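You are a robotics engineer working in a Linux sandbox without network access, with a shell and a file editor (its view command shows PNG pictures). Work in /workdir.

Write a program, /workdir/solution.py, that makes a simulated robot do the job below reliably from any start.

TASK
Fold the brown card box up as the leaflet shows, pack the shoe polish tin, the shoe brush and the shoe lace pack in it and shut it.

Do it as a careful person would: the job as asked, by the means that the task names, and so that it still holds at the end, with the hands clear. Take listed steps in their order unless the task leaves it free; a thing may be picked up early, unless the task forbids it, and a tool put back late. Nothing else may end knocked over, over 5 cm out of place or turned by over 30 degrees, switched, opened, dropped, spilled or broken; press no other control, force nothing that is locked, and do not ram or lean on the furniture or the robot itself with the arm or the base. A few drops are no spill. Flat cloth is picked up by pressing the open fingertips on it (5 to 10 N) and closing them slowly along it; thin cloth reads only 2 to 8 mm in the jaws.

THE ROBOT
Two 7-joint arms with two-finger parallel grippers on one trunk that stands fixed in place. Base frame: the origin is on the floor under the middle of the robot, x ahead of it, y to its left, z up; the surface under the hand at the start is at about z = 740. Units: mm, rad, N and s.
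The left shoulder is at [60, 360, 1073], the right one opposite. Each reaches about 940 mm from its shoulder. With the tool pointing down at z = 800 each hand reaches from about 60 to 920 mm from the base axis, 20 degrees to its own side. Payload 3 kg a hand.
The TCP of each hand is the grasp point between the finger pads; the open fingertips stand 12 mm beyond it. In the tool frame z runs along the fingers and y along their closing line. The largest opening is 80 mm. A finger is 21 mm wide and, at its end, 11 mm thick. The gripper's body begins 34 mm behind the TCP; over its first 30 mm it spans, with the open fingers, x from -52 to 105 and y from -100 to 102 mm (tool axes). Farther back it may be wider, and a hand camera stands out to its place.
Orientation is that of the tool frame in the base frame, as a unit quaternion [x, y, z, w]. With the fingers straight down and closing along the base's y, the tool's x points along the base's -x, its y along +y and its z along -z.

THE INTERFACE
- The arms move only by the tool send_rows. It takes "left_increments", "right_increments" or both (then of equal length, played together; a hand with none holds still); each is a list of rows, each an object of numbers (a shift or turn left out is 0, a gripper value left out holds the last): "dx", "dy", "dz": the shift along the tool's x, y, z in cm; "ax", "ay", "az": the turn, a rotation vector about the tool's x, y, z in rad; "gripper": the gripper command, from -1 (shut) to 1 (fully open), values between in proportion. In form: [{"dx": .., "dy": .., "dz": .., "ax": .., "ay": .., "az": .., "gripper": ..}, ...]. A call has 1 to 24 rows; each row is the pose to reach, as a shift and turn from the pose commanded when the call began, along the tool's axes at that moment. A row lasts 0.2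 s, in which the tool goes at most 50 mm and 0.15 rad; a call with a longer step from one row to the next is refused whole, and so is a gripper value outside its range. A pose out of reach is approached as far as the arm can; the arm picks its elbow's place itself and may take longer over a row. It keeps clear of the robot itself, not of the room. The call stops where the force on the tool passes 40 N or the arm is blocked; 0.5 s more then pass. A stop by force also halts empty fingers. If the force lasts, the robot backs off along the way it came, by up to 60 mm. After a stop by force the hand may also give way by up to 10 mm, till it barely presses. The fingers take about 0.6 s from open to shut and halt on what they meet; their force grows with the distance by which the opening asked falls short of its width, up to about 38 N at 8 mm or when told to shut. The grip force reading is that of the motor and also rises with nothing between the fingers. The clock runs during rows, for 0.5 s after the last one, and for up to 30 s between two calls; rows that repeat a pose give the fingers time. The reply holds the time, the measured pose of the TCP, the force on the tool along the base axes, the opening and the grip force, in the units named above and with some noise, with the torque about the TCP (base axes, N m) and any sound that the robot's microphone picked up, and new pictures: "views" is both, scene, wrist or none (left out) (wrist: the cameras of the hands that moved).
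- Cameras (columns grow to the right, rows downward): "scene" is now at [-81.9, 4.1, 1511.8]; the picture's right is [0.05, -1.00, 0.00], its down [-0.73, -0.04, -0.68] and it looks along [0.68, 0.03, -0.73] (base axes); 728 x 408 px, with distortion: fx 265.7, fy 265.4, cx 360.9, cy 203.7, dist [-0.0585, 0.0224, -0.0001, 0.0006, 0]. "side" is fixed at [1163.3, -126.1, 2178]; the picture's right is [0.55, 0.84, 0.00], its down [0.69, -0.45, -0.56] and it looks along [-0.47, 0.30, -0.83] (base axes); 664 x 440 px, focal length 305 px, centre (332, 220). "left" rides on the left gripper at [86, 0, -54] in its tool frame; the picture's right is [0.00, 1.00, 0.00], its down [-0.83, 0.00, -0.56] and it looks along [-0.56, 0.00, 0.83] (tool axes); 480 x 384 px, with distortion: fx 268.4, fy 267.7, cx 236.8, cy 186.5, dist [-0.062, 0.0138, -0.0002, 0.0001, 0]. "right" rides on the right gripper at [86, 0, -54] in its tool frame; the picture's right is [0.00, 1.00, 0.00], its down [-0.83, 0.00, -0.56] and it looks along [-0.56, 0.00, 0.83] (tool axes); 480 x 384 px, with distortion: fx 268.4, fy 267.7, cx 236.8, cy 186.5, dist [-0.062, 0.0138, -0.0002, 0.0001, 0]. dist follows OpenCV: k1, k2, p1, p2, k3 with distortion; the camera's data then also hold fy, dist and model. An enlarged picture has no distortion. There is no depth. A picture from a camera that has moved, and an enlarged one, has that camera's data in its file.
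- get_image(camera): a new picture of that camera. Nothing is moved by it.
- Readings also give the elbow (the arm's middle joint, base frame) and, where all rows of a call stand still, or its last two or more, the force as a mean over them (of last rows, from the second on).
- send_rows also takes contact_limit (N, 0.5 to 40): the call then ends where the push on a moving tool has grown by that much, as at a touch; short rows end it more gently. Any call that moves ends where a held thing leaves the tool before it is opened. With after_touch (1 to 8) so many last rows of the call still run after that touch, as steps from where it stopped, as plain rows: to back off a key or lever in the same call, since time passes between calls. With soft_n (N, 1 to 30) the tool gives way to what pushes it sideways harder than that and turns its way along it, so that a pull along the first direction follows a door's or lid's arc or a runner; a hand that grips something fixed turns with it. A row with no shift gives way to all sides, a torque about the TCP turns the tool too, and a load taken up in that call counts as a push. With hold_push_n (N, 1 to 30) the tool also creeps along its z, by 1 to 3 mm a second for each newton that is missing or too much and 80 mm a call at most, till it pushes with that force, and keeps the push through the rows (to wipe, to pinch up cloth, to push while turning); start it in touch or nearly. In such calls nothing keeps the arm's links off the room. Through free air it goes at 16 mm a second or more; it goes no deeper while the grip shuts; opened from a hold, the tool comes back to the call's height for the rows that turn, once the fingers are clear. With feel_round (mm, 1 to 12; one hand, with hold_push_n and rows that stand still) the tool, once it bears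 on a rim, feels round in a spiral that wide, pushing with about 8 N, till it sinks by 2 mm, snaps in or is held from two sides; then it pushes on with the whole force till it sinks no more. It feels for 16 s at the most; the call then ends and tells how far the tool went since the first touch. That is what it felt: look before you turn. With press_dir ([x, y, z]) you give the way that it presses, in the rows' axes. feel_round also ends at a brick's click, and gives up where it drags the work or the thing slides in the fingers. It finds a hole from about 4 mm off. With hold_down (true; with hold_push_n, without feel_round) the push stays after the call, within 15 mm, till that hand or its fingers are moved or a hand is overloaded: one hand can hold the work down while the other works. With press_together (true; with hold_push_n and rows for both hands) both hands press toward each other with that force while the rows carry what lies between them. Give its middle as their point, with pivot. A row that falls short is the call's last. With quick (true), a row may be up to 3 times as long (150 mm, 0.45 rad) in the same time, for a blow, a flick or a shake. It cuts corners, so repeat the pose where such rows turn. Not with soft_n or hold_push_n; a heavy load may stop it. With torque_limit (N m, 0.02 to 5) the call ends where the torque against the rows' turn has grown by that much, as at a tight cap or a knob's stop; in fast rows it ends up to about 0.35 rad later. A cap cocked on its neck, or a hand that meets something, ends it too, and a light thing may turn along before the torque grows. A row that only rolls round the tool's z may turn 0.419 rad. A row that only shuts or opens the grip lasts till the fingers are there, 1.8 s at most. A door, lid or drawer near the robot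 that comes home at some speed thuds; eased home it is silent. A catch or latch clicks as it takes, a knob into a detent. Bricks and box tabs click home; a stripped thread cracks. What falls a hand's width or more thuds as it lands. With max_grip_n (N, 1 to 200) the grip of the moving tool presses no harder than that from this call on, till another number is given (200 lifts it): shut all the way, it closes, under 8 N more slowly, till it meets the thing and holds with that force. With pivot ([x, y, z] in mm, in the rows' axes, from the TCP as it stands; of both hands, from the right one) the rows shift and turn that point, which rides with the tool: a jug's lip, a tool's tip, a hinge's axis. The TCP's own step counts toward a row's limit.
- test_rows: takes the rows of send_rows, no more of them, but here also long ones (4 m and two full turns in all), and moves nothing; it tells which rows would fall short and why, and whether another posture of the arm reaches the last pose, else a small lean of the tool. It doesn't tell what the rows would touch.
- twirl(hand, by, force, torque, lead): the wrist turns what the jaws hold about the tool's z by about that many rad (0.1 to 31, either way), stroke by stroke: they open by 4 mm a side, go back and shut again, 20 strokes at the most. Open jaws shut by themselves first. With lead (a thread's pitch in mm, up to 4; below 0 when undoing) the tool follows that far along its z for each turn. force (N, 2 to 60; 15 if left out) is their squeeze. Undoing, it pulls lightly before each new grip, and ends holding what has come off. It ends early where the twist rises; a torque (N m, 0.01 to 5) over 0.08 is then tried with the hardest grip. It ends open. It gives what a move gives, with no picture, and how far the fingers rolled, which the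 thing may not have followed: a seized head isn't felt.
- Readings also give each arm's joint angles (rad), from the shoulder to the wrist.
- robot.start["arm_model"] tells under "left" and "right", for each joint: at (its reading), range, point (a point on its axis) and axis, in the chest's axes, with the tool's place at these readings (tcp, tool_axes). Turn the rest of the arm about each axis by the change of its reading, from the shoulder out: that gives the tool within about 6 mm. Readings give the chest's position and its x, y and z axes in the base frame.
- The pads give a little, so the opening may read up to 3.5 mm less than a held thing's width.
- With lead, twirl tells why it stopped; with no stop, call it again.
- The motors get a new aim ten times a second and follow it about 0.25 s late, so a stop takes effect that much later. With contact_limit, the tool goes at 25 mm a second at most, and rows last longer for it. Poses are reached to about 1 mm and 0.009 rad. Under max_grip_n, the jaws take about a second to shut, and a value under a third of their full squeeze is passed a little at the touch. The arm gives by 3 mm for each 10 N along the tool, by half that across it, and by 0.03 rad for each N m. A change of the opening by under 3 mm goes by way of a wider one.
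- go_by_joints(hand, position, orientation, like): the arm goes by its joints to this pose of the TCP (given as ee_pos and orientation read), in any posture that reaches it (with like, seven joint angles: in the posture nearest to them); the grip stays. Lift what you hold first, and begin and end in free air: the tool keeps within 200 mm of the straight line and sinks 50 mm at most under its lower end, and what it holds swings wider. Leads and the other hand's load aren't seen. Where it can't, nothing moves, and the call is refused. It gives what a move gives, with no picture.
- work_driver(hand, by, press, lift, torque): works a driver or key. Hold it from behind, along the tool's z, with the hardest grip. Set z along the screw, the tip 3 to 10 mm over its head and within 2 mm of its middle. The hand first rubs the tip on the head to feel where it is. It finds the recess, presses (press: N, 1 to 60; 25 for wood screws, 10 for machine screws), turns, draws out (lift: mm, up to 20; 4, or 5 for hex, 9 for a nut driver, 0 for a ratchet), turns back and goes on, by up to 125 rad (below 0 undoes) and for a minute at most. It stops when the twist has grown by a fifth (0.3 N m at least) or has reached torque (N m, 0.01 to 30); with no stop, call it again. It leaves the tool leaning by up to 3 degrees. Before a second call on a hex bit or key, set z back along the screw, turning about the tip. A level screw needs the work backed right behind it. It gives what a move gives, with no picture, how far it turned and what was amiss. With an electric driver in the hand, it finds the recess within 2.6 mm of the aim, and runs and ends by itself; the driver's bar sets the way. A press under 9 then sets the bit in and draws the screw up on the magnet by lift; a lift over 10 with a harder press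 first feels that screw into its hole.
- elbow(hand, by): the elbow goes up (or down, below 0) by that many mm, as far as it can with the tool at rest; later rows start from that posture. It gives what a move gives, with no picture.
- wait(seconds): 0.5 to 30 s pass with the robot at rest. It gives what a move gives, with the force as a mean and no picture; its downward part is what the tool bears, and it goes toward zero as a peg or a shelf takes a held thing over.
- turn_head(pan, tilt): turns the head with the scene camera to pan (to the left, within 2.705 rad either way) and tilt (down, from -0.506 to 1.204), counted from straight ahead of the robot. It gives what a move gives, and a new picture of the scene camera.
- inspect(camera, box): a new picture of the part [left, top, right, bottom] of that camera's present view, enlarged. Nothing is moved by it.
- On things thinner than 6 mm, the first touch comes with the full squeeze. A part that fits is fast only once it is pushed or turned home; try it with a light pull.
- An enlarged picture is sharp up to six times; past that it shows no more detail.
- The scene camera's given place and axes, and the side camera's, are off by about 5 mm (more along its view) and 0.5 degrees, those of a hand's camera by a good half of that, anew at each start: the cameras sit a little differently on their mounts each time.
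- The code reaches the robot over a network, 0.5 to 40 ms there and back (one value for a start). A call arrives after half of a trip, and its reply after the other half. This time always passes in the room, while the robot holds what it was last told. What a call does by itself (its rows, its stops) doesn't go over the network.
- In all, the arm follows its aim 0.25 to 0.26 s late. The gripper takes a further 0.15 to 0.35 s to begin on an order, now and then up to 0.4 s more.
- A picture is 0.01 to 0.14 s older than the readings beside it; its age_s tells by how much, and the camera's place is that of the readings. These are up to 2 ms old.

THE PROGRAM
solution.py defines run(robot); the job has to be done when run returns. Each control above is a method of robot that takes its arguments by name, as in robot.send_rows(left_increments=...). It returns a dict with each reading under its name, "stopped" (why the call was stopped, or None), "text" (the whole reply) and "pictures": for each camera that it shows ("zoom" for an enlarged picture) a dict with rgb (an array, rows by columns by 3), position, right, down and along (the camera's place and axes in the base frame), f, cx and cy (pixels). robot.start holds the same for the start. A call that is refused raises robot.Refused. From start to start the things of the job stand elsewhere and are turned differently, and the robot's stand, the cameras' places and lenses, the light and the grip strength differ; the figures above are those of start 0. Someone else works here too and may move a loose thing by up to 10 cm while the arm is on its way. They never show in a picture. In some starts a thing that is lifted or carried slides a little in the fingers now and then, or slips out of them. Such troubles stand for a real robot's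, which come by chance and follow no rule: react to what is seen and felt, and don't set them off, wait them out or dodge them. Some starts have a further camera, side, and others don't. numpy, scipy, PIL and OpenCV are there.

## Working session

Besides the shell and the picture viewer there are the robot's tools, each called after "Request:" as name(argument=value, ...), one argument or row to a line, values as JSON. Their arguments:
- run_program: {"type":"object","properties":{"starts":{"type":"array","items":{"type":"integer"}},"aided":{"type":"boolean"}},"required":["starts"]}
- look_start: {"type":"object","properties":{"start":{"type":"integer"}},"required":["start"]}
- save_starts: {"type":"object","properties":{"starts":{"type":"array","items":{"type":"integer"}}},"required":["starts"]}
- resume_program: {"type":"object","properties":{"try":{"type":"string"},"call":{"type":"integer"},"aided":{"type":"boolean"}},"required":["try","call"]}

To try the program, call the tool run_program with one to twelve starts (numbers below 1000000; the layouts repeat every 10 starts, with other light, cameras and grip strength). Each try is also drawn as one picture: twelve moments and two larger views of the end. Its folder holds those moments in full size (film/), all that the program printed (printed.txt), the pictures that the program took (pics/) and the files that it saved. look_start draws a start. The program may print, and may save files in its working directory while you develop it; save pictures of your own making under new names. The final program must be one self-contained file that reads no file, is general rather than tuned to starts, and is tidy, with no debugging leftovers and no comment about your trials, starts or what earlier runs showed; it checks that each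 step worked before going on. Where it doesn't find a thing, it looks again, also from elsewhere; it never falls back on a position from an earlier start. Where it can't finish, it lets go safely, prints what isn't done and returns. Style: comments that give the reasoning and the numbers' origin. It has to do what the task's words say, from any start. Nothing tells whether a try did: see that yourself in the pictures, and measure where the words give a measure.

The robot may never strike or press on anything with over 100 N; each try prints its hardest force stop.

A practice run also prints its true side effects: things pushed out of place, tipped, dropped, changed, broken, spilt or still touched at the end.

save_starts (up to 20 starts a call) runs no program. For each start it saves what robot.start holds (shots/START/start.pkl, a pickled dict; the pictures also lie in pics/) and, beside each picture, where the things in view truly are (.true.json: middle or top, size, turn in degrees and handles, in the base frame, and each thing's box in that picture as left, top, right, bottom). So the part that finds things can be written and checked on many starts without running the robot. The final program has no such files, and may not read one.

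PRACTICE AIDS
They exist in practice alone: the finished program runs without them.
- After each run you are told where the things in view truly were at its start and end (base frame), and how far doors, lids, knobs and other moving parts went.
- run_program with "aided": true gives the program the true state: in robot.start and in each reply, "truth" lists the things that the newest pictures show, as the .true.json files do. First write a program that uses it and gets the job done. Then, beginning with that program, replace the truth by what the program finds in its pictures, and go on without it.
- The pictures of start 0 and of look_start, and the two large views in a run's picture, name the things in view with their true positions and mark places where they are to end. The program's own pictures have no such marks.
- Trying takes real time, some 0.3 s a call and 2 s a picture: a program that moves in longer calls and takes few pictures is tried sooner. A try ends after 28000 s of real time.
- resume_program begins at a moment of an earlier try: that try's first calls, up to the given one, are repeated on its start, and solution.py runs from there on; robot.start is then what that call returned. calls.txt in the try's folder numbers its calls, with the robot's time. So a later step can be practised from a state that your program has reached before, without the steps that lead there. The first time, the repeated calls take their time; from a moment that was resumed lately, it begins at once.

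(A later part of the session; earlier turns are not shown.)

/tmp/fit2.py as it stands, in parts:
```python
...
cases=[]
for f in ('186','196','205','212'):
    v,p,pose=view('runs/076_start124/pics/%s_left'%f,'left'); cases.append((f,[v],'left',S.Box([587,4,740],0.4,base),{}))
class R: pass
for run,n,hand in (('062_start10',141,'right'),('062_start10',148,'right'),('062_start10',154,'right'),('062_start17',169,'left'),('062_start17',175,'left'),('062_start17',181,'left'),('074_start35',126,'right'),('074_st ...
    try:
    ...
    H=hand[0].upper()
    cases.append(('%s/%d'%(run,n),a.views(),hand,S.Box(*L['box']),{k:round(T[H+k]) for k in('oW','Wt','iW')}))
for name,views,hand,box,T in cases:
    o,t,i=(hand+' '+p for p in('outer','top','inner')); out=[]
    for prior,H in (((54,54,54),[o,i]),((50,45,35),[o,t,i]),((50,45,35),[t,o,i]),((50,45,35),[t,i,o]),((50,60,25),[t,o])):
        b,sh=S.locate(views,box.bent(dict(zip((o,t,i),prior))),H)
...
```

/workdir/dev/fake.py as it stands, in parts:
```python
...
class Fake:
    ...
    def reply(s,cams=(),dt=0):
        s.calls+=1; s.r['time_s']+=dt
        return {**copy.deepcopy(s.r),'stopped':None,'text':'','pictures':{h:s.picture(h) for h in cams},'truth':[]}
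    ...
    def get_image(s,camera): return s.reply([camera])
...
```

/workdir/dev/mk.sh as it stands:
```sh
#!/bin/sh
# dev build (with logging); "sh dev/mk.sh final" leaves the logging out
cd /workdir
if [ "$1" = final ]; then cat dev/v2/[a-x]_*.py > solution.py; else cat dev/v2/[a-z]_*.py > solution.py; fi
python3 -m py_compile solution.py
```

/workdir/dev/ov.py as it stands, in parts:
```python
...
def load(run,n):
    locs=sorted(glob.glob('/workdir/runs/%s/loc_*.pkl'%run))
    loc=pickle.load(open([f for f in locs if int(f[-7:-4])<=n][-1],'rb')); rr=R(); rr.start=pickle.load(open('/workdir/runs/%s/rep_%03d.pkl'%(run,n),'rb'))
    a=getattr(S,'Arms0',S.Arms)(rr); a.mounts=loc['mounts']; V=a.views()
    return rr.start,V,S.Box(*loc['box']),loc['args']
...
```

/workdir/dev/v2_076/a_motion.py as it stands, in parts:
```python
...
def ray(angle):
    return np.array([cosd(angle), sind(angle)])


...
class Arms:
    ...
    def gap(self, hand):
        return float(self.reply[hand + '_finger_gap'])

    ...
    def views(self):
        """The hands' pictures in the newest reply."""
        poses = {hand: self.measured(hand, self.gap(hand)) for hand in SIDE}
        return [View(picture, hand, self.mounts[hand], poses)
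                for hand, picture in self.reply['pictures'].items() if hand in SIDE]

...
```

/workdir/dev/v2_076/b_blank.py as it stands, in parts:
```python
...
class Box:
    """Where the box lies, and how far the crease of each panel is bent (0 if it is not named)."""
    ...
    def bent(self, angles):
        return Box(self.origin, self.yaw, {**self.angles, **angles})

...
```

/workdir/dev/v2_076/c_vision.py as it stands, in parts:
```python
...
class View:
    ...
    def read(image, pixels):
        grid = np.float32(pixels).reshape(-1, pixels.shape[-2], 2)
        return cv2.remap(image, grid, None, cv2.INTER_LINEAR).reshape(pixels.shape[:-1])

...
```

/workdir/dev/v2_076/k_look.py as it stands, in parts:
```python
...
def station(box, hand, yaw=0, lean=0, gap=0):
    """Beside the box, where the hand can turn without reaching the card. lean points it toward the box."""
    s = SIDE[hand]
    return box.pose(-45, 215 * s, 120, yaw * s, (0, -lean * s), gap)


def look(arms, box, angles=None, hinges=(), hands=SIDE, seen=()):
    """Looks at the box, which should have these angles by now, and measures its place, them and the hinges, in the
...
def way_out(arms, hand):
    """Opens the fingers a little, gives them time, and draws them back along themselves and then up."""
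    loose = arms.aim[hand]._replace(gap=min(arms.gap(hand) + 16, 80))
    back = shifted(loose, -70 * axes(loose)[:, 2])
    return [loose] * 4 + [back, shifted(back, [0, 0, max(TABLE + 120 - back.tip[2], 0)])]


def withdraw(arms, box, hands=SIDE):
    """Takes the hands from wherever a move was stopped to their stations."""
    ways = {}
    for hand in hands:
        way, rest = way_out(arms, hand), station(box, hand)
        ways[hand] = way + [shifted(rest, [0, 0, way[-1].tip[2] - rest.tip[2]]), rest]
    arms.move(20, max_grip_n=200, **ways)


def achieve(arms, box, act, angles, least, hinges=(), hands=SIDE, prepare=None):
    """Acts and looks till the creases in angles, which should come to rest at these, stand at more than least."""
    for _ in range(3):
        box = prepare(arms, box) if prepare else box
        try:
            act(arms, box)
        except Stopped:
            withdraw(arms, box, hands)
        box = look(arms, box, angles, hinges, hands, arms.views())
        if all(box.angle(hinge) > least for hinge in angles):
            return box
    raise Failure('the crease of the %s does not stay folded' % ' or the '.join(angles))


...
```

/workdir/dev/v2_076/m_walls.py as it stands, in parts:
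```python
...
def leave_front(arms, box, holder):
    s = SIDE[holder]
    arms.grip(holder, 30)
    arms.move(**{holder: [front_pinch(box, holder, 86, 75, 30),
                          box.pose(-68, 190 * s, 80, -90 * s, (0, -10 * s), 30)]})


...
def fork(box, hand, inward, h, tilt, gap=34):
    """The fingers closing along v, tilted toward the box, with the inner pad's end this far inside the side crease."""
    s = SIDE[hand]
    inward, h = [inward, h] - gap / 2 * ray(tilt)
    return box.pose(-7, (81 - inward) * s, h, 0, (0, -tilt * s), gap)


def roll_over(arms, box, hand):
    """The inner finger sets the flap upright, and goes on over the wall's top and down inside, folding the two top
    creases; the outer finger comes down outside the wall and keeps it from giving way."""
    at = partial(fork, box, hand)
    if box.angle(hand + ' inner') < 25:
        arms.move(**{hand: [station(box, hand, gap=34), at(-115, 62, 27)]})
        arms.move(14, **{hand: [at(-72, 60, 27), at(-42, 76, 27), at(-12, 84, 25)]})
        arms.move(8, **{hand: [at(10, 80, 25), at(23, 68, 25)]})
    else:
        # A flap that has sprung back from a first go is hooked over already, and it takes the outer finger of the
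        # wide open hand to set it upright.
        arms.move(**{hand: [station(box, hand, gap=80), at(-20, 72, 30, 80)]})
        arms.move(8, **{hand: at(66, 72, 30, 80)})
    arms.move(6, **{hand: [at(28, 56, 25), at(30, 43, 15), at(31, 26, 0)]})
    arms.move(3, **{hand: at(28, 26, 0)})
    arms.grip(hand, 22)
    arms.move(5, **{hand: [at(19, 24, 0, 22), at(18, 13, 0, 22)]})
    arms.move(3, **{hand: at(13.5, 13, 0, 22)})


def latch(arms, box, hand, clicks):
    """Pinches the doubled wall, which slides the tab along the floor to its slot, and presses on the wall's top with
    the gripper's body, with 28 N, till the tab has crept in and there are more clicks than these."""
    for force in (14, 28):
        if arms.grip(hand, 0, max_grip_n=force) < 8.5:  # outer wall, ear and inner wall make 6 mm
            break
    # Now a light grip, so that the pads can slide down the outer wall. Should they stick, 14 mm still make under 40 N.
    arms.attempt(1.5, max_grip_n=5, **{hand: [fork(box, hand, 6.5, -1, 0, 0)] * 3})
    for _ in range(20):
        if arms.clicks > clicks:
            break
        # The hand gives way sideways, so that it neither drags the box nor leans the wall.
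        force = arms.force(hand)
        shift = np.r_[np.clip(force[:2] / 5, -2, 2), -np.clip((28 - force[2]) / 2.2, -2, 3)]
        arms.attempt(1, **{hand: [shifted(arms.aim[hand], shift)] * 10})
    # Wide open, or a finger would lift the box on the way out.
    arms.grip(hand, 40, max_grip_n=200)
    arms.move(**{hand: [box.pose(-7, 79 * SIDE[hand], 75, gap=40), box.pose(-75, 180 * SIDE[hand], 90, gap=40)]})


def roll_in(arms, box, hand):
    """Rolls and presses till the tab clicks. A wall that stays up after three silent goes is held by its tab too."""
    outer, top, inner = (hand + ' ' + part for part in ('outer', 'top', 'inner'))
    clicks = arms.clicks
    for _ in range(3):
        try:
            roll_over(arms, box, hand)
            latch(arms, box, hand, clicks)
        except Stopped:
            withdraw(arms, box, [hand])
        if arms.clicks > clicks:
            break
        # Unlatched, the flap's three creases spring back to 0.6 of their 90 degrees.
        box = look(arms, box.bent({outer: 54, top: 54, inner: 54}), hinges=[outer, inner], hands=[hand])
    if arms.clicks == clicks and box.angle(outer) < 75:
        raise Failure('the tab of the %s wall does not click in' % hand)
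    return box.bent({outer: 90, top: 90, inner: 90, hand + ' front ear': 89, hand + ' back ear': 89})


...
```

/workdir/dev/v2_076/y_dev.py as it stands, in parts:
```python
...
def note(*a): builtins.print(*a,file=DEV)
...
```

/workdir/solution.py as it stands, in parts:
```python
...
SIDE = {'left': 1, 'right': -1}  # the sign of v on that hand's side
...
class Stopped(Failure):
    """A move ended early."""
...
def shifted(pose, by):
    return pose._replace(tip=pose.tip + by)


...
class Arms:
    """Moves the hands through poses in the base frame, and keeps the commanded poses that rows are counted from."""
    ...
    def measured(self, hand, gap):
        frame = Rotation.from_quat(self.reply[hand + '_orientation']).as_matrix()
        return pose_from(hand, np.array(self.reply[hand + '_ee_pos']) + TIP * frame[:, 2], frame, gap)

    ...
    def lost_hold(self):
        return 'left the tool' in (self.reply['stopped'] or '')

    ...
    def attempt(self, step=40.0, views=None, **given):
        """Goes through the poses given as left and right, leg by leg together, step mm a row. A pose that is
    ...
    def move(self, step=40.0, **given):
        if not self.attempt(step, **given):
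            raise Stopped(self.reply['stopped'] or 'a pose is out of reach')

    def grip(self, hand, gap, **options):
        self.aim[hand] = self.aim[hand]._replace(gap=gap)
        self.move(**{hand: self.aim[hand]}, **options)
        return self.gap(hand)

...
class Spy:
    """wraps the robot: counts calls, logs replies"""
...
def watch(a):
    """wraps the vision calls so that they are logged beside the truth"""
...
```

```bash
cd /workdir; python3 - <<'E'
s=open('/tmp/fit2.py').read()
s=s.replace("('074_start35',117,'right'),('074_start30',156,'left'),","('077_start124',168,'left'),('077_start124',140,'right'),('077_start125',163,'left'),('074_start35',145,'right'),").replace("('186','196'","('196'")
s=s.replace("a.views(),hand","[v for v,h in zip(a.views(),[h for h in r['pictures'] if h in S.SIDE]) if h==hand],hand")
s=s.replace("(((54,54,54),[o,i]),((50,45,35),[o,t,i]),((50,45,35),[t,o,i]),((50,45,35),[t,i,o]),((50,60,25),[t,o]))","(((54,54,54),[o,i]),((54,54,54),[o,i,t]),((54,54,54),[o,t,i]),((60,60,60),[o,t,i]),((60,60,60),[t,i,o]))")
open('/tmp/fit3.py','w').write(s)
E
python3 /tmp/fit3.py
```

```text
196 [] 50+82 q0.85 d0.2 | 50+82 q0.85 d0.2 | 51+87 q0.92 d0.2 | 55+84 q0.85 d3.6 | 55+84 q0.85 d3.6
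205 [] 49+71 q0.82 d2.6 | 49+70 q0.83 d2.7 | 49+75 q0.95 d2.7 | 49+75 q0.95 d2.0 | 51+47 q0.81 d2.5
212 [] 50+81 q0.81 d1.5 | 50+80 q0.81 d1.5 | 51+85 q0.90 d1.5 | 55+81 q0.87 d4.1 | 56+79 q0.86 d4.8
062_start10/141 [89, 40, 65] 50+103 q0.79 d0.5 | 50+103 q0.80 d0.5 | 50+103 q0.80 d0.5 | 53+105 q0.68 d2.6 | 53+105 q0.68 d2.6
062_start10/148 [48, 57, 28] 46+86 q0.84 d1.4 | 47+86 q0.84 d1.4 | 46+88 q0.94 d1.4 | 46+88 q0.98 d1.7 | 47+86 q0.97 d1.6
062_start10/154 [63, 72, 7] 50+83 q0.79 d1.5 | 50+83 q0.79 d1.6 | 50+85 q0.79 d1.7 | 58+80 q0.76 d6.4 | 58+80 q0.76 d6.4
062_start17/169 [52, 49, 64] 51+113 q0.84 d0.2 | 50+113 q0.84 d0.2 | 50+113 q0.84 d0.2 | 54+113 q0.75 d2.9 | 54+113 q0.75 d2.9
062_start17/175 [47, 58, 29] 46+89 q0.84 d1.2 | 46+89 q0.84 d1.2 | 47+91 q0.87 d1.1 | 46+93 q0.96 d1.1 | 48+71 q0.91 d1.1
062_start17/181 [60, 69, 7] 50+80 q0.83 d2.0 | 50+80 q0.83 d1.9 | 50+84 q0.93 d1.8 | 55+80 q0.84 d2.4 | 55+80 q0.84 d2.4
074_start35/126 [51, 41, 41] 51+80 q0.83 d1.2 | 51+80 q0.83 d1.2 | 51+83 q0.97 d1.3 | 53+82 q0.89 d1.2 | 53+82 q0.89 d1.2
077_start124/168 [89, 90, 90] 85+138 q0.91 d1.5 | 84+167 q0.90 d1.5 | 84+167 q0.90 d1.5 | 90+167 q0.93 d1.5 | 90+45 q0.92 d1.5
077_start124/140 [89, 88, 92] 79+126 q0.79 d0.4 | 79+160 q0.77 d0.7 | 79+161 q0.78 d0.2 | 90+161 q0.84 d0.6 | 92+53 q0.82 d0.9
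077_start125/163 [89, 92, 88] 84+132 q0.89 d1.2 | 84+166 q0.90 d1.2 | 84+94 q0.88 d1.2 | 89+165 q0.92 d1.2 | 89+46 q0.92 d1.2
074_start35/145 [89, 87, 92] 79+125 q0.80 d0.2 | 79+124 q0.80 d0.3 | 79+125 q0.81 d0.3 | 90+127 q0.89 d0.6 | 93+55 q0.84 d0.9
079_start124/163 [51, 52, 35] 50+88 q0.83 d2.3 | 50+88 q0.83 d2.3 | 50+90 q0.88 d2.4 | 54+88 q0.78 d1.1 | 56+87 q0.83 d3.1
```

```bash
cd /workdir; python3 - <<'E'
p='dev/v2/m_walls.py'; s=open(p).read()
a=s.index('def roll_over('); b=s.index('def latch(')
s=s[:a]+'''def hook_over(arms, box, hand):
    """The inner finger sets the straight flap upright and bends its end inward, over the wall's top."""
    at = partial(fork, box, hand)
    arms.move(**{hand: [station(box, hand, gap=34), at(-115, 62, 27)]})
    arms.move(14, **{hand: [at(-72, 60, 27), at(-42, 76, 27), at(-12, 84, 25)]})
    arms.move(8, **{hand: [at(10, 80, 25), at(23, 68, 25)]})


def set_upright(arms, box, hand):
    """A flap that has sprung back from a first go is hooked over already, so the inner finger would pass above it
    and press it on to the ears. It takes the outer finger of the wide open hand to set it upright."""
    at = partial(fork, box, hand)
    arms.move(**{hand: [station(box, hand, gap=80), at(-20, 72, 30, 80)]})
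    arms.move(8, **{hand: at(66, 72, 30, 80)})


def roll_over(arms, box, hand):
    """The inner finger goes down inside the wall, folding the two top creases; the outer finger comes down outside
    the wall and keeps it from giving way."""
    at = partial(fork, box, hand)
    arms.move(6, **{hand: [at(28, 56, 25), at(30, 43, 15), at(31, 26, 0)]})
    arms.move(3, **{hand: at(28, 26, 0)})
    arms.grip(hand, 22)
    for step, way in ((5, [at(19, 24, 0, 22), at(18, 13, 0, 22)]), (3, at(13.5, 13, 0, 22))):
        # The robot may take the card between the fingers for a held thing, and stop as it gives way. That is no harm.
        if not arms.attempt(step, **{hand: way}):
            if not arms.lost_hold():
                raise Stopped('the side flap does not go down')
            arms.move(step, **{hand: way})


'''+s[b:]
s=s.replace('''    clicks = arms.clicks
    for _ in range(3):
        try:
            roll_over(arms, box, hand)
''','''    clicks, hooked = arms.clicks, False
    for _ in range(3):
        try:
            (set_upright if hooked else hook_over)(arms, box, hand)
            hooked = True
            roll_over(arms, box, hand)
''')
s=s.replace('''        box = look(arms, box.bent({outer: 54, top: 54, inner: 54}), hinges=[outer, inner], hands=[hand])
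''','''        sprung = {outer: 54, top: 54 * hooked, inner: 54 * hooked}
        box = look(arms, box.bent(sprung), hinges=list(sprung), hands=[hand])
''')
open(p,'w').write(s)
p='dev/v2/b_blank.py'; s=open(p).read()
if 'def withdraw' not in s: p='dev/v2/k_look.py'; s=open(p).read()
old=s[s.index('def withdraw('):s.index('def achieve(')]
new='''def withdraw(arms, box, hands=SIDE):
    """Takes the hands from wherever a move was stopped to their stations. A hand under load reads some mm off its
    commanded pose, so that is read anew there, at rest in free air."""
    ways = {}
    for hand in hands:
        way, rest = way_out(arms, hand), station(box, hand)
        ways[hand] = way + [shifted(rest, [0, 0, way[-1].tip[2] - rest.tip[2]])] + [rest] * 4
    arms.move(20, max_grip_n=200, **ways)
    arms.aim.update({hand: arms.measured(hand, 0) for hand in hands})


'''
open(p,'w').write(s.replace(old,new))
E
cat > dev/v2/z_run.py <<'E'

def run(robot):
    s=Spy(robot,157); a=Arms(s); watch(a)
    a.mounts=pickle.load(open('/workdir/runs/077_start124/loc_168.pkl','rb'))['mounts']
    box=Box([586.7,4.2,740],0.4,{'front':86,'back':83,'right outer':90,'right top':90,'right inner':90,'right front ear':89,'right back ear':89,'left front ear':89,'left back ear':85})
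    a.aim['left']=a.measured('left',34); a.aim['right']=a.measured('right',0)
    hand='left'; at=partial(fork,box,hand); outer,top,inner=('left '+p for p in('outer','top','inner'))
    a.robot.get_image(camera='side'); a.robot.get_image(camera='left')
    a.grip(hand,22)
    withdraw(a,box,[hand])
    box=look(a,box.bent({outer:54,top:54,inner:54}),hinges=[outer,top,inner],hands=[hand])
    box=roll_in(a,box,hand)   # begins with the wrong approach, which overbends the top crease
    leave_front(a,box,'right')
    look(a,box,{outer:90},['back'])
E
sh dev/mk.sh; grep -n "withdraw(" solution.py
```

```text
673:def withdraw(arms, box, hands=SIDE):
691:            withdraw(arms, box, hands)
1105:            withdraw(arms, box, [hand])
1259:        withdraw(arms, box)
1715:    withdraw(a,box,[hand])
```

Request:
resume_program(
  try="076_start124",
  call=157,
  aided=true,
)

```text
start 124: the program crashed; ended at 517 s after 48 calls; force stops 2, the hardest at 58 N; side effects: care box front is still touched; picture: runs/080_start124/film.png
truly, at the start (base frame, mm): brown card box middle [645.0, 62.0, 741.0], turned -66.0 degrees; shoe polish tin middle [640.0, 306.0, 749.0], turned -111.0 degrees; brown card box inside top [649.0, 63.0, 742.0], turned -66.0 degrees; shoe brush middle [627.0, -278.0, 751.0], turned -88.0 degrees; shoe lace pack middle [725.0, -288.0, 749.0], turned -90.0 degrees; brown card box left inner wall middle [580.0, 211.0, 741.0], turned to -0.0 degrees (shut 90.0, open 0.0); brown card box left wall top middle [591.0, 186.0, 741.0], turned to -0.0 degrees (shut 90.0, open 0.0); brown card box left outer wall middle [602.0, 160.0, 741.0], turned to -0.0 degrees (shut 90.0, open 0.0); brown card box left front ear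 middle [538.0, 123.0, 741.0], turned to -0.0 degrees (shut 90.0, open 0.0); brown card box left back ear middle [672.0, 182.0, 741.0], turned to 0.0 degrees (shut 90.0, open 0.0); brown card box left lid wing middle [745.0, 205.0, 741.0], turned to 0.0 degrees (shut 90.0, open 0.0); brown card box right front ear middle [618.0, -58.0, 741.0], turned to -0.0 degrees (shut 90.0, open 0.0); brown card box front wall middle [577.0, 32.0, 741.0], turned to 0.0 degrees (shut 90.0, open 0.0); brown card box back wall middle [713.0, 91.0, 741.0], turned to -0.0 degrees (shut 90.0, open 0.0); brown card box lid middle [780.0, 121.0, 741.0], turned to -0.0 degrees (shut 90.0, open 0.0); brown card box right inner wall middle [710.0, -88.0, 741.0], turned to -0.0 degrees (shut 90.0, open 0.0)
truly, at the end (base frame, mm): brown card box middle [576.0, 43.0, 788.0], turned -84.0 degrees; shoe polish tin middle [640.0, 306.0, 749.0], turned -111.0 degrees; brown card box inside top [579.0, 43.0, 789.0], turned -84.0 degrees; shoe brush middle [627.0, -278.0, 751.0], turned -88.0 degrees; shoe lace pack middle [725.0, -288.0, 749.0], turned -90.0 degrees; brown card box right wall top middle [580.0, -51.0, 794.0], turned to 87.5 degrees (shut 90.0, open 0.0); brown card box right inner wall middle [581.0, -36.0, 774.0], turned to 91.7 degrees (shut 90.0, open 0.0); brown card box right outer wall middle [581.0, -40.0, 771.0], turned to 89.4 degrees (shut 90.0, open 0.0); brown card box front wall middle [526.0, 28.0, 806.0], turned to 89.4 degrees (shut 90.0, open 0.0); brown card box left inner wall middle [562.0, 151.0, 879.0], turned to 78.5 degrees (shut 90.0, open 0.0); brown card box back wall middle [625.0, 33.0, 815.0], turned to 84.8 degrees (shut 90.0, open 0.0); brown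 card box right lid wing middle [636.0, -83.0, 835.0], turned to 1.2 degrees (shut 90.0, open 0.0); brown card box left wall top middle [563.0, 160.0, 854.0], turned to 7.6 degrees (shut 90.0, open 0.0); brown card box lid middle [628.0, -3.0, 879.0], turned to 0.3 degrees (shut 90.0, open 0.0); brown card box left front ear middle [538.0, 102.0, 848.0], turned to 72.8 degrees (shut 90.0, open 0.0); brown card box left outer wall middle [566.0, 136.0, 840.0], turned to -0.2 degrees (shut 90.0, open 0.0)
truly, parts that move: brown card box left inner wall turns from 90 (shut) to 0 (open) degrees: -0 at the start, -0 to 143.7 on the way, 78.5 at the end; brown card box left wall top turns from 90 (shut) to 0 (open) degrees: -0 at the start, -27.3 to 98.1 on the way, 7.6 at the end; brown card box left outer wall turns from 90 (shut) to 0 (open) degrees: -0 at the start, -15.6 to 89.8 on the way, -0.2 at the end; brown card box left front ear turns from 90 (shut) to 0 (open) degrees: -0 at the start, -0 to 91 on the way, 72.8 at the end; brown card box left back ear turns from 90 (shut) to 0 (open) degrees: 0 at the start, 0 to 84.6 on the way, 84.6 at the end; brown card box left lid wing turns from 90 (shut) to 0 (open) degrees: 0 at the start, -1.2 to 0 on the way, -1 at the end; brown card box right front ear turns from 90 (shut) to 0 (open) degrees: -0 at the start, -0 to 89.4 on the way, 89.4 at the end; brown card box front wall turns from 90 (shut) to 0 (open) degrees: 0 at the start, 0 to 89.5 on the way, 89.4 at the end
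Traceback (most recent call last):
  File "solution.py", line 1717, in run
    box=roll_in(a,box,hand)   # begins with the wrong approach, which overbends the top crease
  File "solution.py", line 1110, in roll_in
    box = look(arms, box.bent(sprung), hinges=list(sprung), hands=[hand])
  File "solution.py", line 663, in look
    raise Failure('the box is not to be seen, or is not shaped as it should be')
<run_path>.Failure: the box is not to be seen, or is not shaped as it should be
```

```bash
cd /workdir; python3 dev/lg.py 080 150 220 fW,bW,LoW,LWt,LiW,LbE,LfE; cut -c1-200 runs/080*/dev.txt
```

```text
158  | box587,4 y1 fW=86 bW=84 LoW=90 LWt=92 LiW=49 LfE=91
159  | box587,4 y1 fW=86 bW=84 LoW=90 LWt=92 LiW=49 LfE=91
160  L-6,71,26 g22 | box587,4 y1 fW=86 bW=84 LoW=89 LWt=92 LiW=58 LfE=91
161 withdraw:7 L-48,216,120 g0 | box587,3 y0 fW=86 bW=84 LWt=54 LfE=89
162 look:9 L-46,177,170 g0 | box587,3 y0 fW=86 bW=84 LiW=32 LfE=89
163 hook_over:3 L-9,211,54 g34 | box587,3 y0 fW=86 bW=84 LoW=51 LWt=54 LiW=32
164 hook_over:4 L-7,109,76 g34 | box587,3 y0 fW=86 LoW=51 LWt=54 LiW=32 LfE=89
165 hook_over:5 L-7,74,62 F0,3,6 g34 | box587,3 y0 fW=86 LoW=60 LWt=80 LiW=31 LfE=89
166 roll_over:4 L-6,70,56 F0,0,5 g34 | box589,0 y0 fW=86 LoW=62 LWt=98 LiW=8 LfE=91 STOP
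167 withdraw:7 L-49,216,118 g0 | box589,1 y0 fW=86 bW=84 LiW=4 LfE=91
168 look:9 L-48,175,171 g0 | box589,1 y0 fW=86 bW=84 LiW=4 LfE=91
169 set_upright:4 L-7,135,52 g80 | box589,1 y0 fW=86 LoW=52 LWt=69 LiW=5 LfE=91
170 set_upright:5 L-7,49,52 g80 | box589,1 y0 fW=86 LoW=87 LWt=62 LiW=3 LfE=91
171 roll_over:4 L-7,68,32 F-4,3,11 g51 | box590,0 y0 fW=86 LoW=77 LWt=6 LiW=110 LfE=90
172 roll_over:5 L-7,68,32 F-3,-0,12 g51 | box590,0 y0 fW=86 LoW=77 LWt=6 LiW=111 LfE=90
173 roll_over:6 L-7,68,32 F-3,0,11 g51 | box590,0 y0 fW=86 LoW=77 LWt=6 LiW=111 LfE=90
174 roll_over:9 L-7,68,31 F-10,-3,34 g50 | box590,1 y0 fW=86 LoW=77 LWt=2 LiW=115 LfE=90
175 roll_over:9 L-6,68,31 F-6,-12,34 g51 | box590,1 y0 fW=86 LoW=77 LWt=2 LiW=115 LfE=90
176 latch:4 L-6,68,19 F-0,-9,11 g50 | box588,6 y0 fW=86 bW=85 LoW=78 LWt=4 LiW=113 LfE=89
177 latch:4 L-6,67,19 F-2,-9,10 g50 | box588,6 y0 fW=86 bW=85 LoW=79 LWt=-3 LiW=120 LfE=89
178 latch:7 L-3,67,9 F-3,-1,20 g50 | box587,6 y1 fW=86 bW=85 LoW=77 LWt=18 LiW=101 LfE=88
179 latch:14 L-4,72,7 F1,4,20 g50 | box588,2 y0 fW=86 bW=85 LoW=70 LWt=44 LiW=72 LfE=87
180 latch:14 L-4,73,7 F-2,2,25 g50 | box588,1 y0 fW=86 bW=86 LoW=70 LWt=45 LiW=71 LfE=87
181 latch:14 L-4,73,7 F-2,2,29 g50 | box588,1 y0 fW=86 bW=86 LoW=69 LWt=45 LiW=70 LfE=87
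182 latch:14 L-3,73,7 F-2,2,28 g50 | box588,1 y0 fW=86 bW=86 LoW=69 LWt=45 LiW=70 LfE=87
183 latch:14 L-3,73,7 F1,0,25 g50 | box588,1 y0 fW=86 bW=86 LoW=69 LWt=45 LiW=70 LfE=87
184 latch:14 L-3,73,7 F-1,2,29 g50 | box588,1 y0 fW=86 bW=86 LoW=69 LWt=45 LiW=70 LfE=87
185 latch:14 L-3,73,7 F0,-0,28 g50 | box588,1 y0 fW=86 bW=86 LoW=69 LWt=45 LiW=70 LfE=87
186 latch:14 L-3,73,7 F-1,0,29 g50 | box588,1 y0 fW=86 bW=86 LoW=69 LWt=45 LiW=70 LfE=87
187 latch:14 L-3,73,7 F0,1,28 g50 | box588,1 y0 fW=86 bW=86 LoW=69 LWt=45 LiW=70 LfE=87
188 latch:14 L-3,73,7 F1,1,28 g50 | box588,1 y0 fW=86 bW=86 LoW=69 LWt=45 LiW=70 LfE=87
189 latch:14 L-3,73,7 F1,1,29 g50 | box588,1 y0 fW=86 bW=86 LoW=69 LWt=45 LiW=70 LfE=87
190 latch:14 L-3,73,7 F0,-2,27 g50 | box588,1 y0 fW=86 bW=86 LoW=69 LWt=45 LiW=71 LfE=86
191 latch:14 L-4,75,8 F-0,2,6 g49 | box589,0 y0 fW=86 bW=86 LoW=68 LWt=31 LiW=86 LfE=86 STOP
192 latch:14 L-3,75,8 F-4,4,12 g49 | box589,0 y0 fW=86 bW=86 LoW=68 LWt=30 LiW=86 LfE=86
193 latch:14 L-3,75,7 F1,0,15 g48 | box589,0 y0 fW=86 bW=86 LoW=68 LWt=31 LiW=86 LfE=86
194 latch:14 L-3,75,7 F-2,3,21 g48 | box589,0 y0 fW=86 bW=86 LoW=68 LWt=31 LiW=86 LfE=86
195 latch:14 L-3,75,7 F-3,4,27 g48 | box589,0 y0 fW=86 bW=86 LoW=68 LWt=31 LiW=85 LfE=86
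196 latch:14 L-2,75,7 F-0,3,26 g48 | box589,0 y0 fW=86 bW=86 LoW=68 LWt=31 LiW=85 LfE=86
197 latch:14 L-3,75,7 F0,2,26 g48 | box589,0 y0 fW=86 bW=86 LoW=68 LWt=31 LiW=85 LfE=86
198 latch:14 L-2,76,7 F-2,2,28 g48 | box589,0 y0 fW=86 bW=86 LoW=68 LWt=31 LiW=85 LfE=86
199 latch:16 L-3,75,9 F-0,1,2 g43 | box589,1 y0 fW=86 bW=86 LoW=71 LWt=-20 LiW=133 LfE=87
200 latch:17 L-9,78,87 F4,-2,-1 g44 | box567,49 y11 t26 fW=88 LoW=36 LWt=-27 LiW=144 LfE=82 STOP
201 withdraw:7 L-14,175,114 g0 | box575,43 y6 t30 fW=90 bW=85 LoW=-16 LWt=8 LiW=85 LfE=73
202 look:9 L-17,135,171 g0 | box575,43 y6 t30 fW=90 bW=85 LoW=-0 LWt=7 LiW=78 LbE=85 LfE=73
203 look:9 L12,177,151 g0 | box576,43 y6 t30 fW=89 bW=85 LoW=-0 LWt=8 LiW=78
204 look:9 L-17,135,243 g0 | box575,43 y6 t30 fW=89 bW=85 LiW=78
205 look:9 L11,178,221 g0 | box576,43 y6 t30 fW=89 bW=85 LoW=-0 LWt=8 LiW=78 LfE=73
[162] t396 ['look:11'] 1.4s box [586.9   2. ] y0.4 q0.89 err [-0.1 -1. ] 0.4 fW=86(86) bW=83(84) LfE=89(89) LbE=85(?) LoW=50(?) LWt=39(?) LiW=51(32) RfE=89(89) RbE=89(89) RoW=90(89) RWt=90(88) RiW=90(
   NOTE 166 ['roll_over:4', 'roll_in:8'] stopped in row 7 (left hand): the force on the tool passed its limit at 44 N (the readings are from after the stop); the commanded pose is now the measured one
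[168] t412 ['look:11', 'roll_in:16'] 1.3s box [588.5   0.5] y-0.0 q0.95 err [-0.5 -0.5] -0.0 fW=86(86) bW=83(84) LfE=89(91) LbE=85(?) LoW=50(?) LWt=22(?) LiW=51(4) RfE=89(89) RbE=89(89) RoW=90(89) RWt
   NOTE 191 ['latch:14', 'roll_in:9'] stopped in row 1 (left hand): the held thing left the tool; the commanded pose is now the measured one []
   NOTE 200 ['latch:17', 'roll_in:9'] stopped in row 7 (left hand): the force on the tool passed its limit at 58 N (the readings are from after the stop); the commanded pose is now the measured one []
[202] t494 ['look:11', 'roll_in:16'] 3.1s box [588.3  -7.6] y-10.1 q0.37 err [ 13.3 -50.6] -16.1 fW=86(90) bW=83(85) LfE=89(73) LbE=85(85) LoW=62(-0) LWt=86(7) LiW=86(78) RfE=89(89) RbE=89(89) RoW=90(
[203] t500 ['look:11', 'roll_in:16'] 5.4s box [588.4  -6.9] y-10.2 q0.29 err [ 12.4 -49.9] -16.3 fW=86(89) bW=83(85) LfE=89(?) LbE=85(?) LoW=80(-0) LWt=72(8) LiW=54(78) RfE=89(89) RbE=89(?) RoW=90(89)
[204] t510 ['look:11', 'roll_in:16'] 3.0s box [585.9   5.5] y-4.1 q0.42 err [ 10.9 -37.5] -10.1 fW=86(89) bW=83(85) LfE=89(?) LbE=85(?) LoW=69(?) LWt=63(?) LiW=54(78) RfE=89(89) RbE=89(89) RoW=90(89) 
[205] t517 ['look:11', 'roll_in:16'] 6.0s box [584.6 -18. ] y-3.2 q0.34 err [  8.6 -61. ] -9.3 fW=86(89) bW=83(85) LfE=89(73) LbE=85(?) LoW=49(-0) LWt=84(8) LiW=85(78) RfE=89(89) RbE=89(?) RoW=90(89) 
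```

```bash
cd /workdir; python3 - <<'E'
p='dev/v2/m_walls.py'; s=open(p).read()
a=s.index('def set_upright('); b=s.index('def roll_over(')
s=s[:a]+'''def set_upright(arms, box, hand):
    """A flap that has sprung back from a first go is hooked over already, so the inner finger would pass above it
    and press it on to the ears. The outer finger of the wide open hand sets it upright. The hand then tilts about
    that finger, so that the inner one shuts on to the flap from above: against its end, it would wedge it."""
    def outer_at(inward, h, tilt, gap):
        return fork(box, hand, *([inward, h] + gap * ray(tilt)), tilt, gap)
    arms.move(**{hand: [station(box, hand, gap=80), outer_at(-89, 32, 30, 80)]})
    arms.move(8, **{hand: [outer_at(-3, 32, 30, 80), outer_at(-3, 42, 45, 80)]})
    arms.move(3, **{hand: [outer_at(-3, 42, 45, 50)] * 3})


'''+s[b:]
s=s.replace('''    arms.move(3, **{hand: at(28, 26, 0)})
    arms.grip(hand, 22)
''','''    arms.move(3, **{hand: at(28, 26, 0)})
    if arms.grip(hand, 22) > 36:  # lengthwise, the inner wall holds the fingers 50 mm apart
        raise Stopped('the side flap is wedged between the fingers')
''')
s=s.replace('''            break
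    # Now a light grip''','''            break
    if arms.gap(hand) > 16:
        raise Stopped('the inner wall does not come up against the outer one')
    # Now a light grip''')
open(p,'w').write(s)
E
python3 - <<'E'
import sys,glob; sys.path.insert(0,'/workdir/dev')
from lg import *
g=[];g2=[]
for f in sorted(glob.glob('/workdir/runs/0[67]*/log.pkl')):
    run=f.split('/')[3]
    if not 63<=int(run[:3])<78: continue
    for n,name,c,kw,r in load(run):
        h='left' if 'left_increments' in kw else 'right'
        if c and c[0]=='latch:4': g.append(r[h+'_finger_gap'])
        if c and c[0]=='roll_over:15': g2.append(r[h+'_finger_gap'])
print(len(g),sorted(g)[-12:],sorted(g2)[-6:])
E
cat > dev/v2/z_run.py <<'E'

def run(robot):
    s=Spy(robot,157); a=Arms(s); watch(a)
    a.mounts=pickle.load(open('/workdir/runs/077_start124/loc_168.pkl','rb'))['mounts']
    box=Box([586.7,4.2,740],0.4,{'front':86,'back':83,'right outer':90,'right top':90,'right inner':90,'right front ear':89,'right back ear':89,'left front ear':89,'left back ear':85})
    a.aim['left']=a.measured('left',34); a.aim['right']=a.measured('right',0)
    hand='left'; at=partial(fork,box,hand); outer,top,inner=('left '+p for p in('outer','top','inner'))
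    a.robot.get_image(camera='side'); a.robot.get_image(camera='left')
    a.grip(hand,22)
    for first in (hook_over,set_upright,set_upright,set_upright):
        withdraw(a,box,[hand])
        box=look(a,box.bent({outer:54,top:54,inner:54}),hinges=[outer,top,inner],hands=[hand])
        try:
            first(a,box,hand); roll_over(a,box,hand)
        except Stopped as e: note('stopped',e)
    latch(a,box,hand,0)
E
sh dev/mk.sh
```

```text
76 [6.3, 6.3, 6.3, 6.3, 6.3, 6.3, 6.4, 6.4, 6.4, 6.4, 6.5, 6.7] [22.8, 22.9, 22.9, 23.0, 23.2, 25.5]
```

Request:
resume_program(
  try="076_start124",
  call=157,
  aided=true,
)

```text
start 124: the program ran to its end; ended at 477 s after 44 calls; force stops 1, the hardest at 44 N; side effects: care box front is still touched; picture: runs/081_start124/film.png
truly, at the start (base frame, mm): brown card box middle [645.0, 62.0, 741.0], turned -66.0 degrees; shoe polish tin middle [640.0, 306.0, 749.0], turned -111.0 degrees; brown card box inside top [649.0, 63.0, 742.0], turned -66.0 degrees; shoe brush middle [627.0, -278.0, 751.0], turned -88.0 degrees; shoe lace pack middle [725.0, -288.0, 749.0], turned -90.0 degrees; brown card box left inner wall middle [580.0, 211.0, 741.0], turned to -0.0 degrees (shut 90.0, open 0.0); brown card box left wall top middle [591.0, 186.0, 741.0], turned to -0.0 degrees (shut 90.0, open 0.0); brown card box left outer wall middle [602.0, 160.0, 741.0], turned to -0.0 degrees (shut 90.0, open 0.0); brown card box left front ear middle [538.0, 123.0, 741.0], turned to -0.0 degrees (shut 90.0, open 0.0); brown card box left back ear middle [672.0, 182.0, 741.0], turned to 0.0 degrees (shut 90.0, open 0.0); brown card box left lid wing middle [745.0, 205.0, 741.0], turned to 0.0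 degrees (shut 90.0, open 0.0); brown card box right front ear middle [618.0, -58.0, 741.0], turned to -0.0 degrees (shut 90.0, open 0.0); brown card box front wall middle [577.0, 32.0, 741.0], turned to 0.0 degrees (shut 90.0, open 0.0); brown card box back wall middle [713.0, 91.0, 741.0], turned to -0.0 degrees (shut 90.0, open 0.0); brown card box lid middle [780.0, 121.0, 741.0], turned to -0.0 degrees (shut 90.0, open 0.0); brown card box right inner wall middle [710.0, -88.0, 741.0], turned to -0.0 degrees (shut 90.0, open 0.0)
truly, at the end (base frame, mm): brown card box middle [589.0, 1.0, 742.0], turned -90.0 degrees; shoe polish tin middle [640.0, 306.0, 749.0], turned -111.0 degrees; brown card box inside top [593.0, 1.0, 743.0], turned -90.0 degrees; shoe brush middle [627.0, -278.0, 751.0], turned -88.0 degrees; shoe lace pack middle [725.0, -288.0, 749.0], turned -90.0 degrees; brown card box right front ear middle [560.0, -77.0, 767.0], turned to 89.4 degrees (shut 90.0, open 0.0); brown card box right wall top middle [589.0, -78.0, 793.0], turned to 88.1 degrees (shut 90.0, open 0.0); brown card box right inner wall middle [589.0, -75.0, 768.0], turned to 91.1 degrees (shut 90.0, open 0.0); brown card box front wall middle [539.0, 1.0, 767.0], turned to 85.7 degrees (shut 90.0, open 0.0); brown card box right outer wall middle [589.0, -80.0, 767.0], turned to 89.4 degrees (shut 90.0, open 0.0); brown card box right back ear middle [619.0, -77.0, 767.0], turned to 89.3 degrees (shut 90.0, open 0.0); brown card box back wall middle [640.0, 1.0, 768.0], turned to 84.7 degrees (shut 90.0, open 0.0); brown card box right lid wing middle [647.0, -91.0, 841.0], turned to 1.2 degrees (shut 90.0, open 0.0); brown card box left front ear middle [560.0, 80.0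, 768.0], turned to 89.4 degrees (shut 90.0, open 0.0); brown card box left wall top middle [589.0, 80.0, 794.0], turned to 94.8 degrees (shut 90.0, open 0.0); brown card box lid middle [647.0, 1.0, 841.0], turned to -0.2 degrees (shut 90.0, open 0.0)
truly, parts that move: brown card box left inner wall turns from 90 (shut) to 0 (open) degrees: -0 at the start, -0 to 107.1 on the way, 84.4 at the end; brown card box left wall top turns from 90 (shut) to 0 (open) degrees: -0 at the start, -0 to 99.3 on the way, 94.8 at the end; brown card box left outer wall turns from 90 (shut) to 0 (open) degrees: -0 at the start, -0 to 90.7 on the way, 90.6 at the end; brown card box left front ear turns from 90 (shut) to 0 (open) degrees: -0 at the start, -0 to 93.6 on the way, 89.4 at the end; brown card box left back ear turns from 90 (shut) to 0 (open) degrees: 0 at the start, 0 to 0 on the way, 0 at the end; brown card box left lid wing turns from 90 (shut) to 0 (open) degrees: 0 at the start, -1.2 to 0 on the way, -1.1 at the end; brown card box right front ear turns from 90 (shut) to 0 (open) degrees: -0 at the start, -0 to 89.4 on the way, 89.4 at the end; brown card box front wall turns from 90 (shut) to 0 (open) degrees: 0 at the start, 0 to 85.9 on the way, 85.7 at the end
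```

```bash
cd /workdir; python3 dev/lg.py 081 160 220 LoW,LWt,LiW,LfE | cut -c1-110; grep -v look runs/081*/dev.txt | cut -c1-200; grep look runs/081*/dev.txt | cut -c1-90
```

```text
160  L-6,70,26 g22 | box587,4 y1 LoW=90 LWt=89 LiW=62 LfE=90
161 withdraw:7 L-48,217,120 g0 | box587,3 y0 LWt=52 LfE=90
162 look:9 L-45,176,169 g0 | box587,3 y0 LiW=35 LfE=90
163 hook_over:3 L-9,210,53 g34 | box587,3 y0 LoW=51 LWt=52 LiW=35
164 hook_over:4 L-7,108,76 g34 | box587,3 y0 LoW=51 LWt=52 LiW=35 LfE=90
165 hook_over:5 L-8,74,62 F-2,2,5 g34 | box588,3 y0 LoW=58 LWt=78 LiW=34 LfE=90
166 roll_over:4 L-5,68,56 F-1,2,6 g34 | box589,1 y0 LoW=63 LWt=99 LiW=8 LfE=91 STOP
167 withdraw:7 L-50,217,118 g0 | box589,1 y0 LiW=5 LfE=91
168 look:9 L-48,175,170 g0 | box589,1 y0 LiW=5 LfE=91
169 set_upright:6 L-7,135,51 g80 | box589,1 y0 LoW=52 LWt=68 LiW=6 LfE=91
170 set_upright:7 L-8,56,70 g80 | box589,1 y0 LoW=88 LWt=63 LiW=4 LfE=91
171 set_upright:8 L-7,66,60 g50 | box589,1 y0 LoW=88 LWt=62 LiW=4 LfE=91
172 roll_over:4 L-6,67,26 g34 | box589,1 y0 LoW=88 LWt=95 LiW=42 LfE=89
173 roll_over:5 L-6,68,25 g34 | box589,2 y0 LoW=88 LWt=95 LiW=44 LfE=89
174 roll_over:6 L-6,72,25 F0,2,1 g20 | box589,0 y0 LoW=91 LWt=95 LiW=58 LfE=94
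175 roll_over:10 L-7,73,12 g22 | box589,1 y0 LoW=89 LWt=97 LiW=64 LfE=89
176 roll_over:10 L-7,75,13 F-0,-3,-0 g23 | box589,2 y0 LoW=89 LWt=97 LiW=67 LfE=89
177 withdraw:7 L-44,214,119 g0 | box589,1 y0 LWt=64 LfE=89
178 look:9 L-45,176,170 g0 | box589,1 y0 LiW=29 LfE=89
179 set_upright:6 L-8,136,53 g80 | box589,1 y0 LoW=52 LWt=64 LiW=29 LfE=89
180 set_upright:7 L-8,55,70 g80 | box589,1 y0 LoW=87 LWt=63 LiW=29 LfE=89
181 set_upright:8 L-7,67,60 g50 | box589,1 y0 LoW=86 LWt=63 LiW=28 LfE=90
182 roll_over:4 L-6,67,27 g34 | box589,1 y0 LoW=88 LWt=90 LiW=48 LfE=90
183 roll_over:5 L-7,70,26 g34 | box589,1 y0 LoW=88 LWt=90 LiW=50 LfE=90
184 roll_over:6 L-7,71,26 g22 | box589,1 y0 LoW=90 LWt=97 LiW=53 LfE=91
185 roll_over:10 L-7,74,14 F0,-1,2 g22 | box589,1 y0 LoW=90 LWt=99 LiW=64 LfE=91
186 roll_over:10 L-7,76,13 F-0,-4,1 g22 | box589,2 y0 LoW=89 LWt=98 LiW=66 LfE=89
187 withdraw:7 L-46,215,120 g0 | box589,1 y0 LWt=64 LfE=89
188 look:9 L-46,174,171 g0 | box589,1 y0 LiW=31 LfE=89
189 set_upright:6 L-6,134,52 g80 | box589,1 y0 LoW=52 LWt=64 LiW=31 LfE=89
190 set_upright:7 L-7,54,71 F-0,2,0 g80 | box589,1 y0 LoW=89 LWt=63 LiW=31 LfE=89
191 set_upright:8 L-7,64,60 g50 | box589,1 y0 LoW=90 LWt=63 LiW=31 LfE=91
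192 roll_over:4 L-6,67,28 F0,3,2 g34 | box589,1 y0 LoW=88 LWt=92 LiW=46 LfE=90
193 roll_over:5 L-7,68,27 g34 | box589,2 y0 LoW=88 LWt=92 LiW=46 LfE=90
194 roll_over:6 L-7,70,27 F1,3,-0 g22 | box589,1 y0 LoW=91 LWt=96 LiW=54 LfE=93
195 roll_over:10 L-7,71,14 g22 | box589,2 y0 LoW=90 LWt=97 LiW=62 LfE=91
196 roll_over:10 L-7,75,14 F-1,-3,-0 g23 | box589,3 y0 LoW=89 LWt=97 LiW=67 LfE=90
197 latch:4 L-7,76,14 g11 | box589,2 y0 LoW=89 LWt=76 LiW=97 LfE=89
198 latch:4 L-6,78,13 F-1,3,0 g6 | box589,1 y0 LoW=90 LWt=73 LiW=107 LfE=89
199 latch:9 L-6,78,7 F-4,10,18 g7 | box590,-1 y0 LoW=90 LWt=94 LiW=87 LfE=90 click
200 latch:18 L-6,77,6 F-1,8,16 g40 | box590,-2 y0 LoW=91 LWt=95 LiW=84 LfE=91
201 latch:19 L-75,178,90 g40 | box589,1 y0 LWt=95 LfE=89
   NOTE 166 ['roll_over:4'] stopped in row 7 (left hand): the force on the tool passed its limit at 44 N (the readings are from after the stop); the commanded pose is now the measured one []
stopped stopped in row 7 (left hand): the force on the tool passed its limit at 44 N (the readings are from after the stop); the commanded pose is now the measured one
   NOTE 199 ['latch:9'] None ['heard: click']
[162] t392 ['look:11'] 1.3s box [586.7   2. ] y0.4 q0.88 err [-0.3 -1. ] 0.4 fW=86(86) bW=
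[168] t409 ['look:11'] 1.3s box [588.6   0.4] y-0.2 q0.97 err [-0.4 -0.6] -0.2 fW=86(86) b
[178] t431 ['look:11'] 1.3s box [588.3   0.1] y-0.0 q0.89 err [-0.7 -0.9] -0.0 fW=86(86) b
[188] t454 ['look:11'] 1.3s box [588.3   0. ] y0.0 q0.88 err [-0.7 -1. ] 0.0 fW=86(86) bW=
```

```bash
cd /workdir; cat > dev/v2/z_run.py <<'E'

run0=run
Arms0=Arms
roll0=roll_over
CUT=set()
def roll_over(arms,box,hand):
    if hand in CUT: return roll0(arms,box,hand)
    CUT.add(hand); mode=int(arms.reply['time_s']*10)%3; note('cut',hand,mode); at=partial(fork,box,hand)
    if mode==2: roll0(arms,box,hand)
    else:
        arms.move(6, **{hand: [at(28, 56, 25), at(30, 43, 15), at(31, 26, 0)][:2+mode]})
        if mode: arms.move(3, **{hand: at(28, 26, 0)}); arms.grip(hand,22)
    raise Stopped('cut')
def Arms(robot):
    a=Arms0(robot); watch(a); return a
def run(robot):
    run0(Spy(robot,0))
E
sh dev/mk.sh
```

```text
(no output)
```

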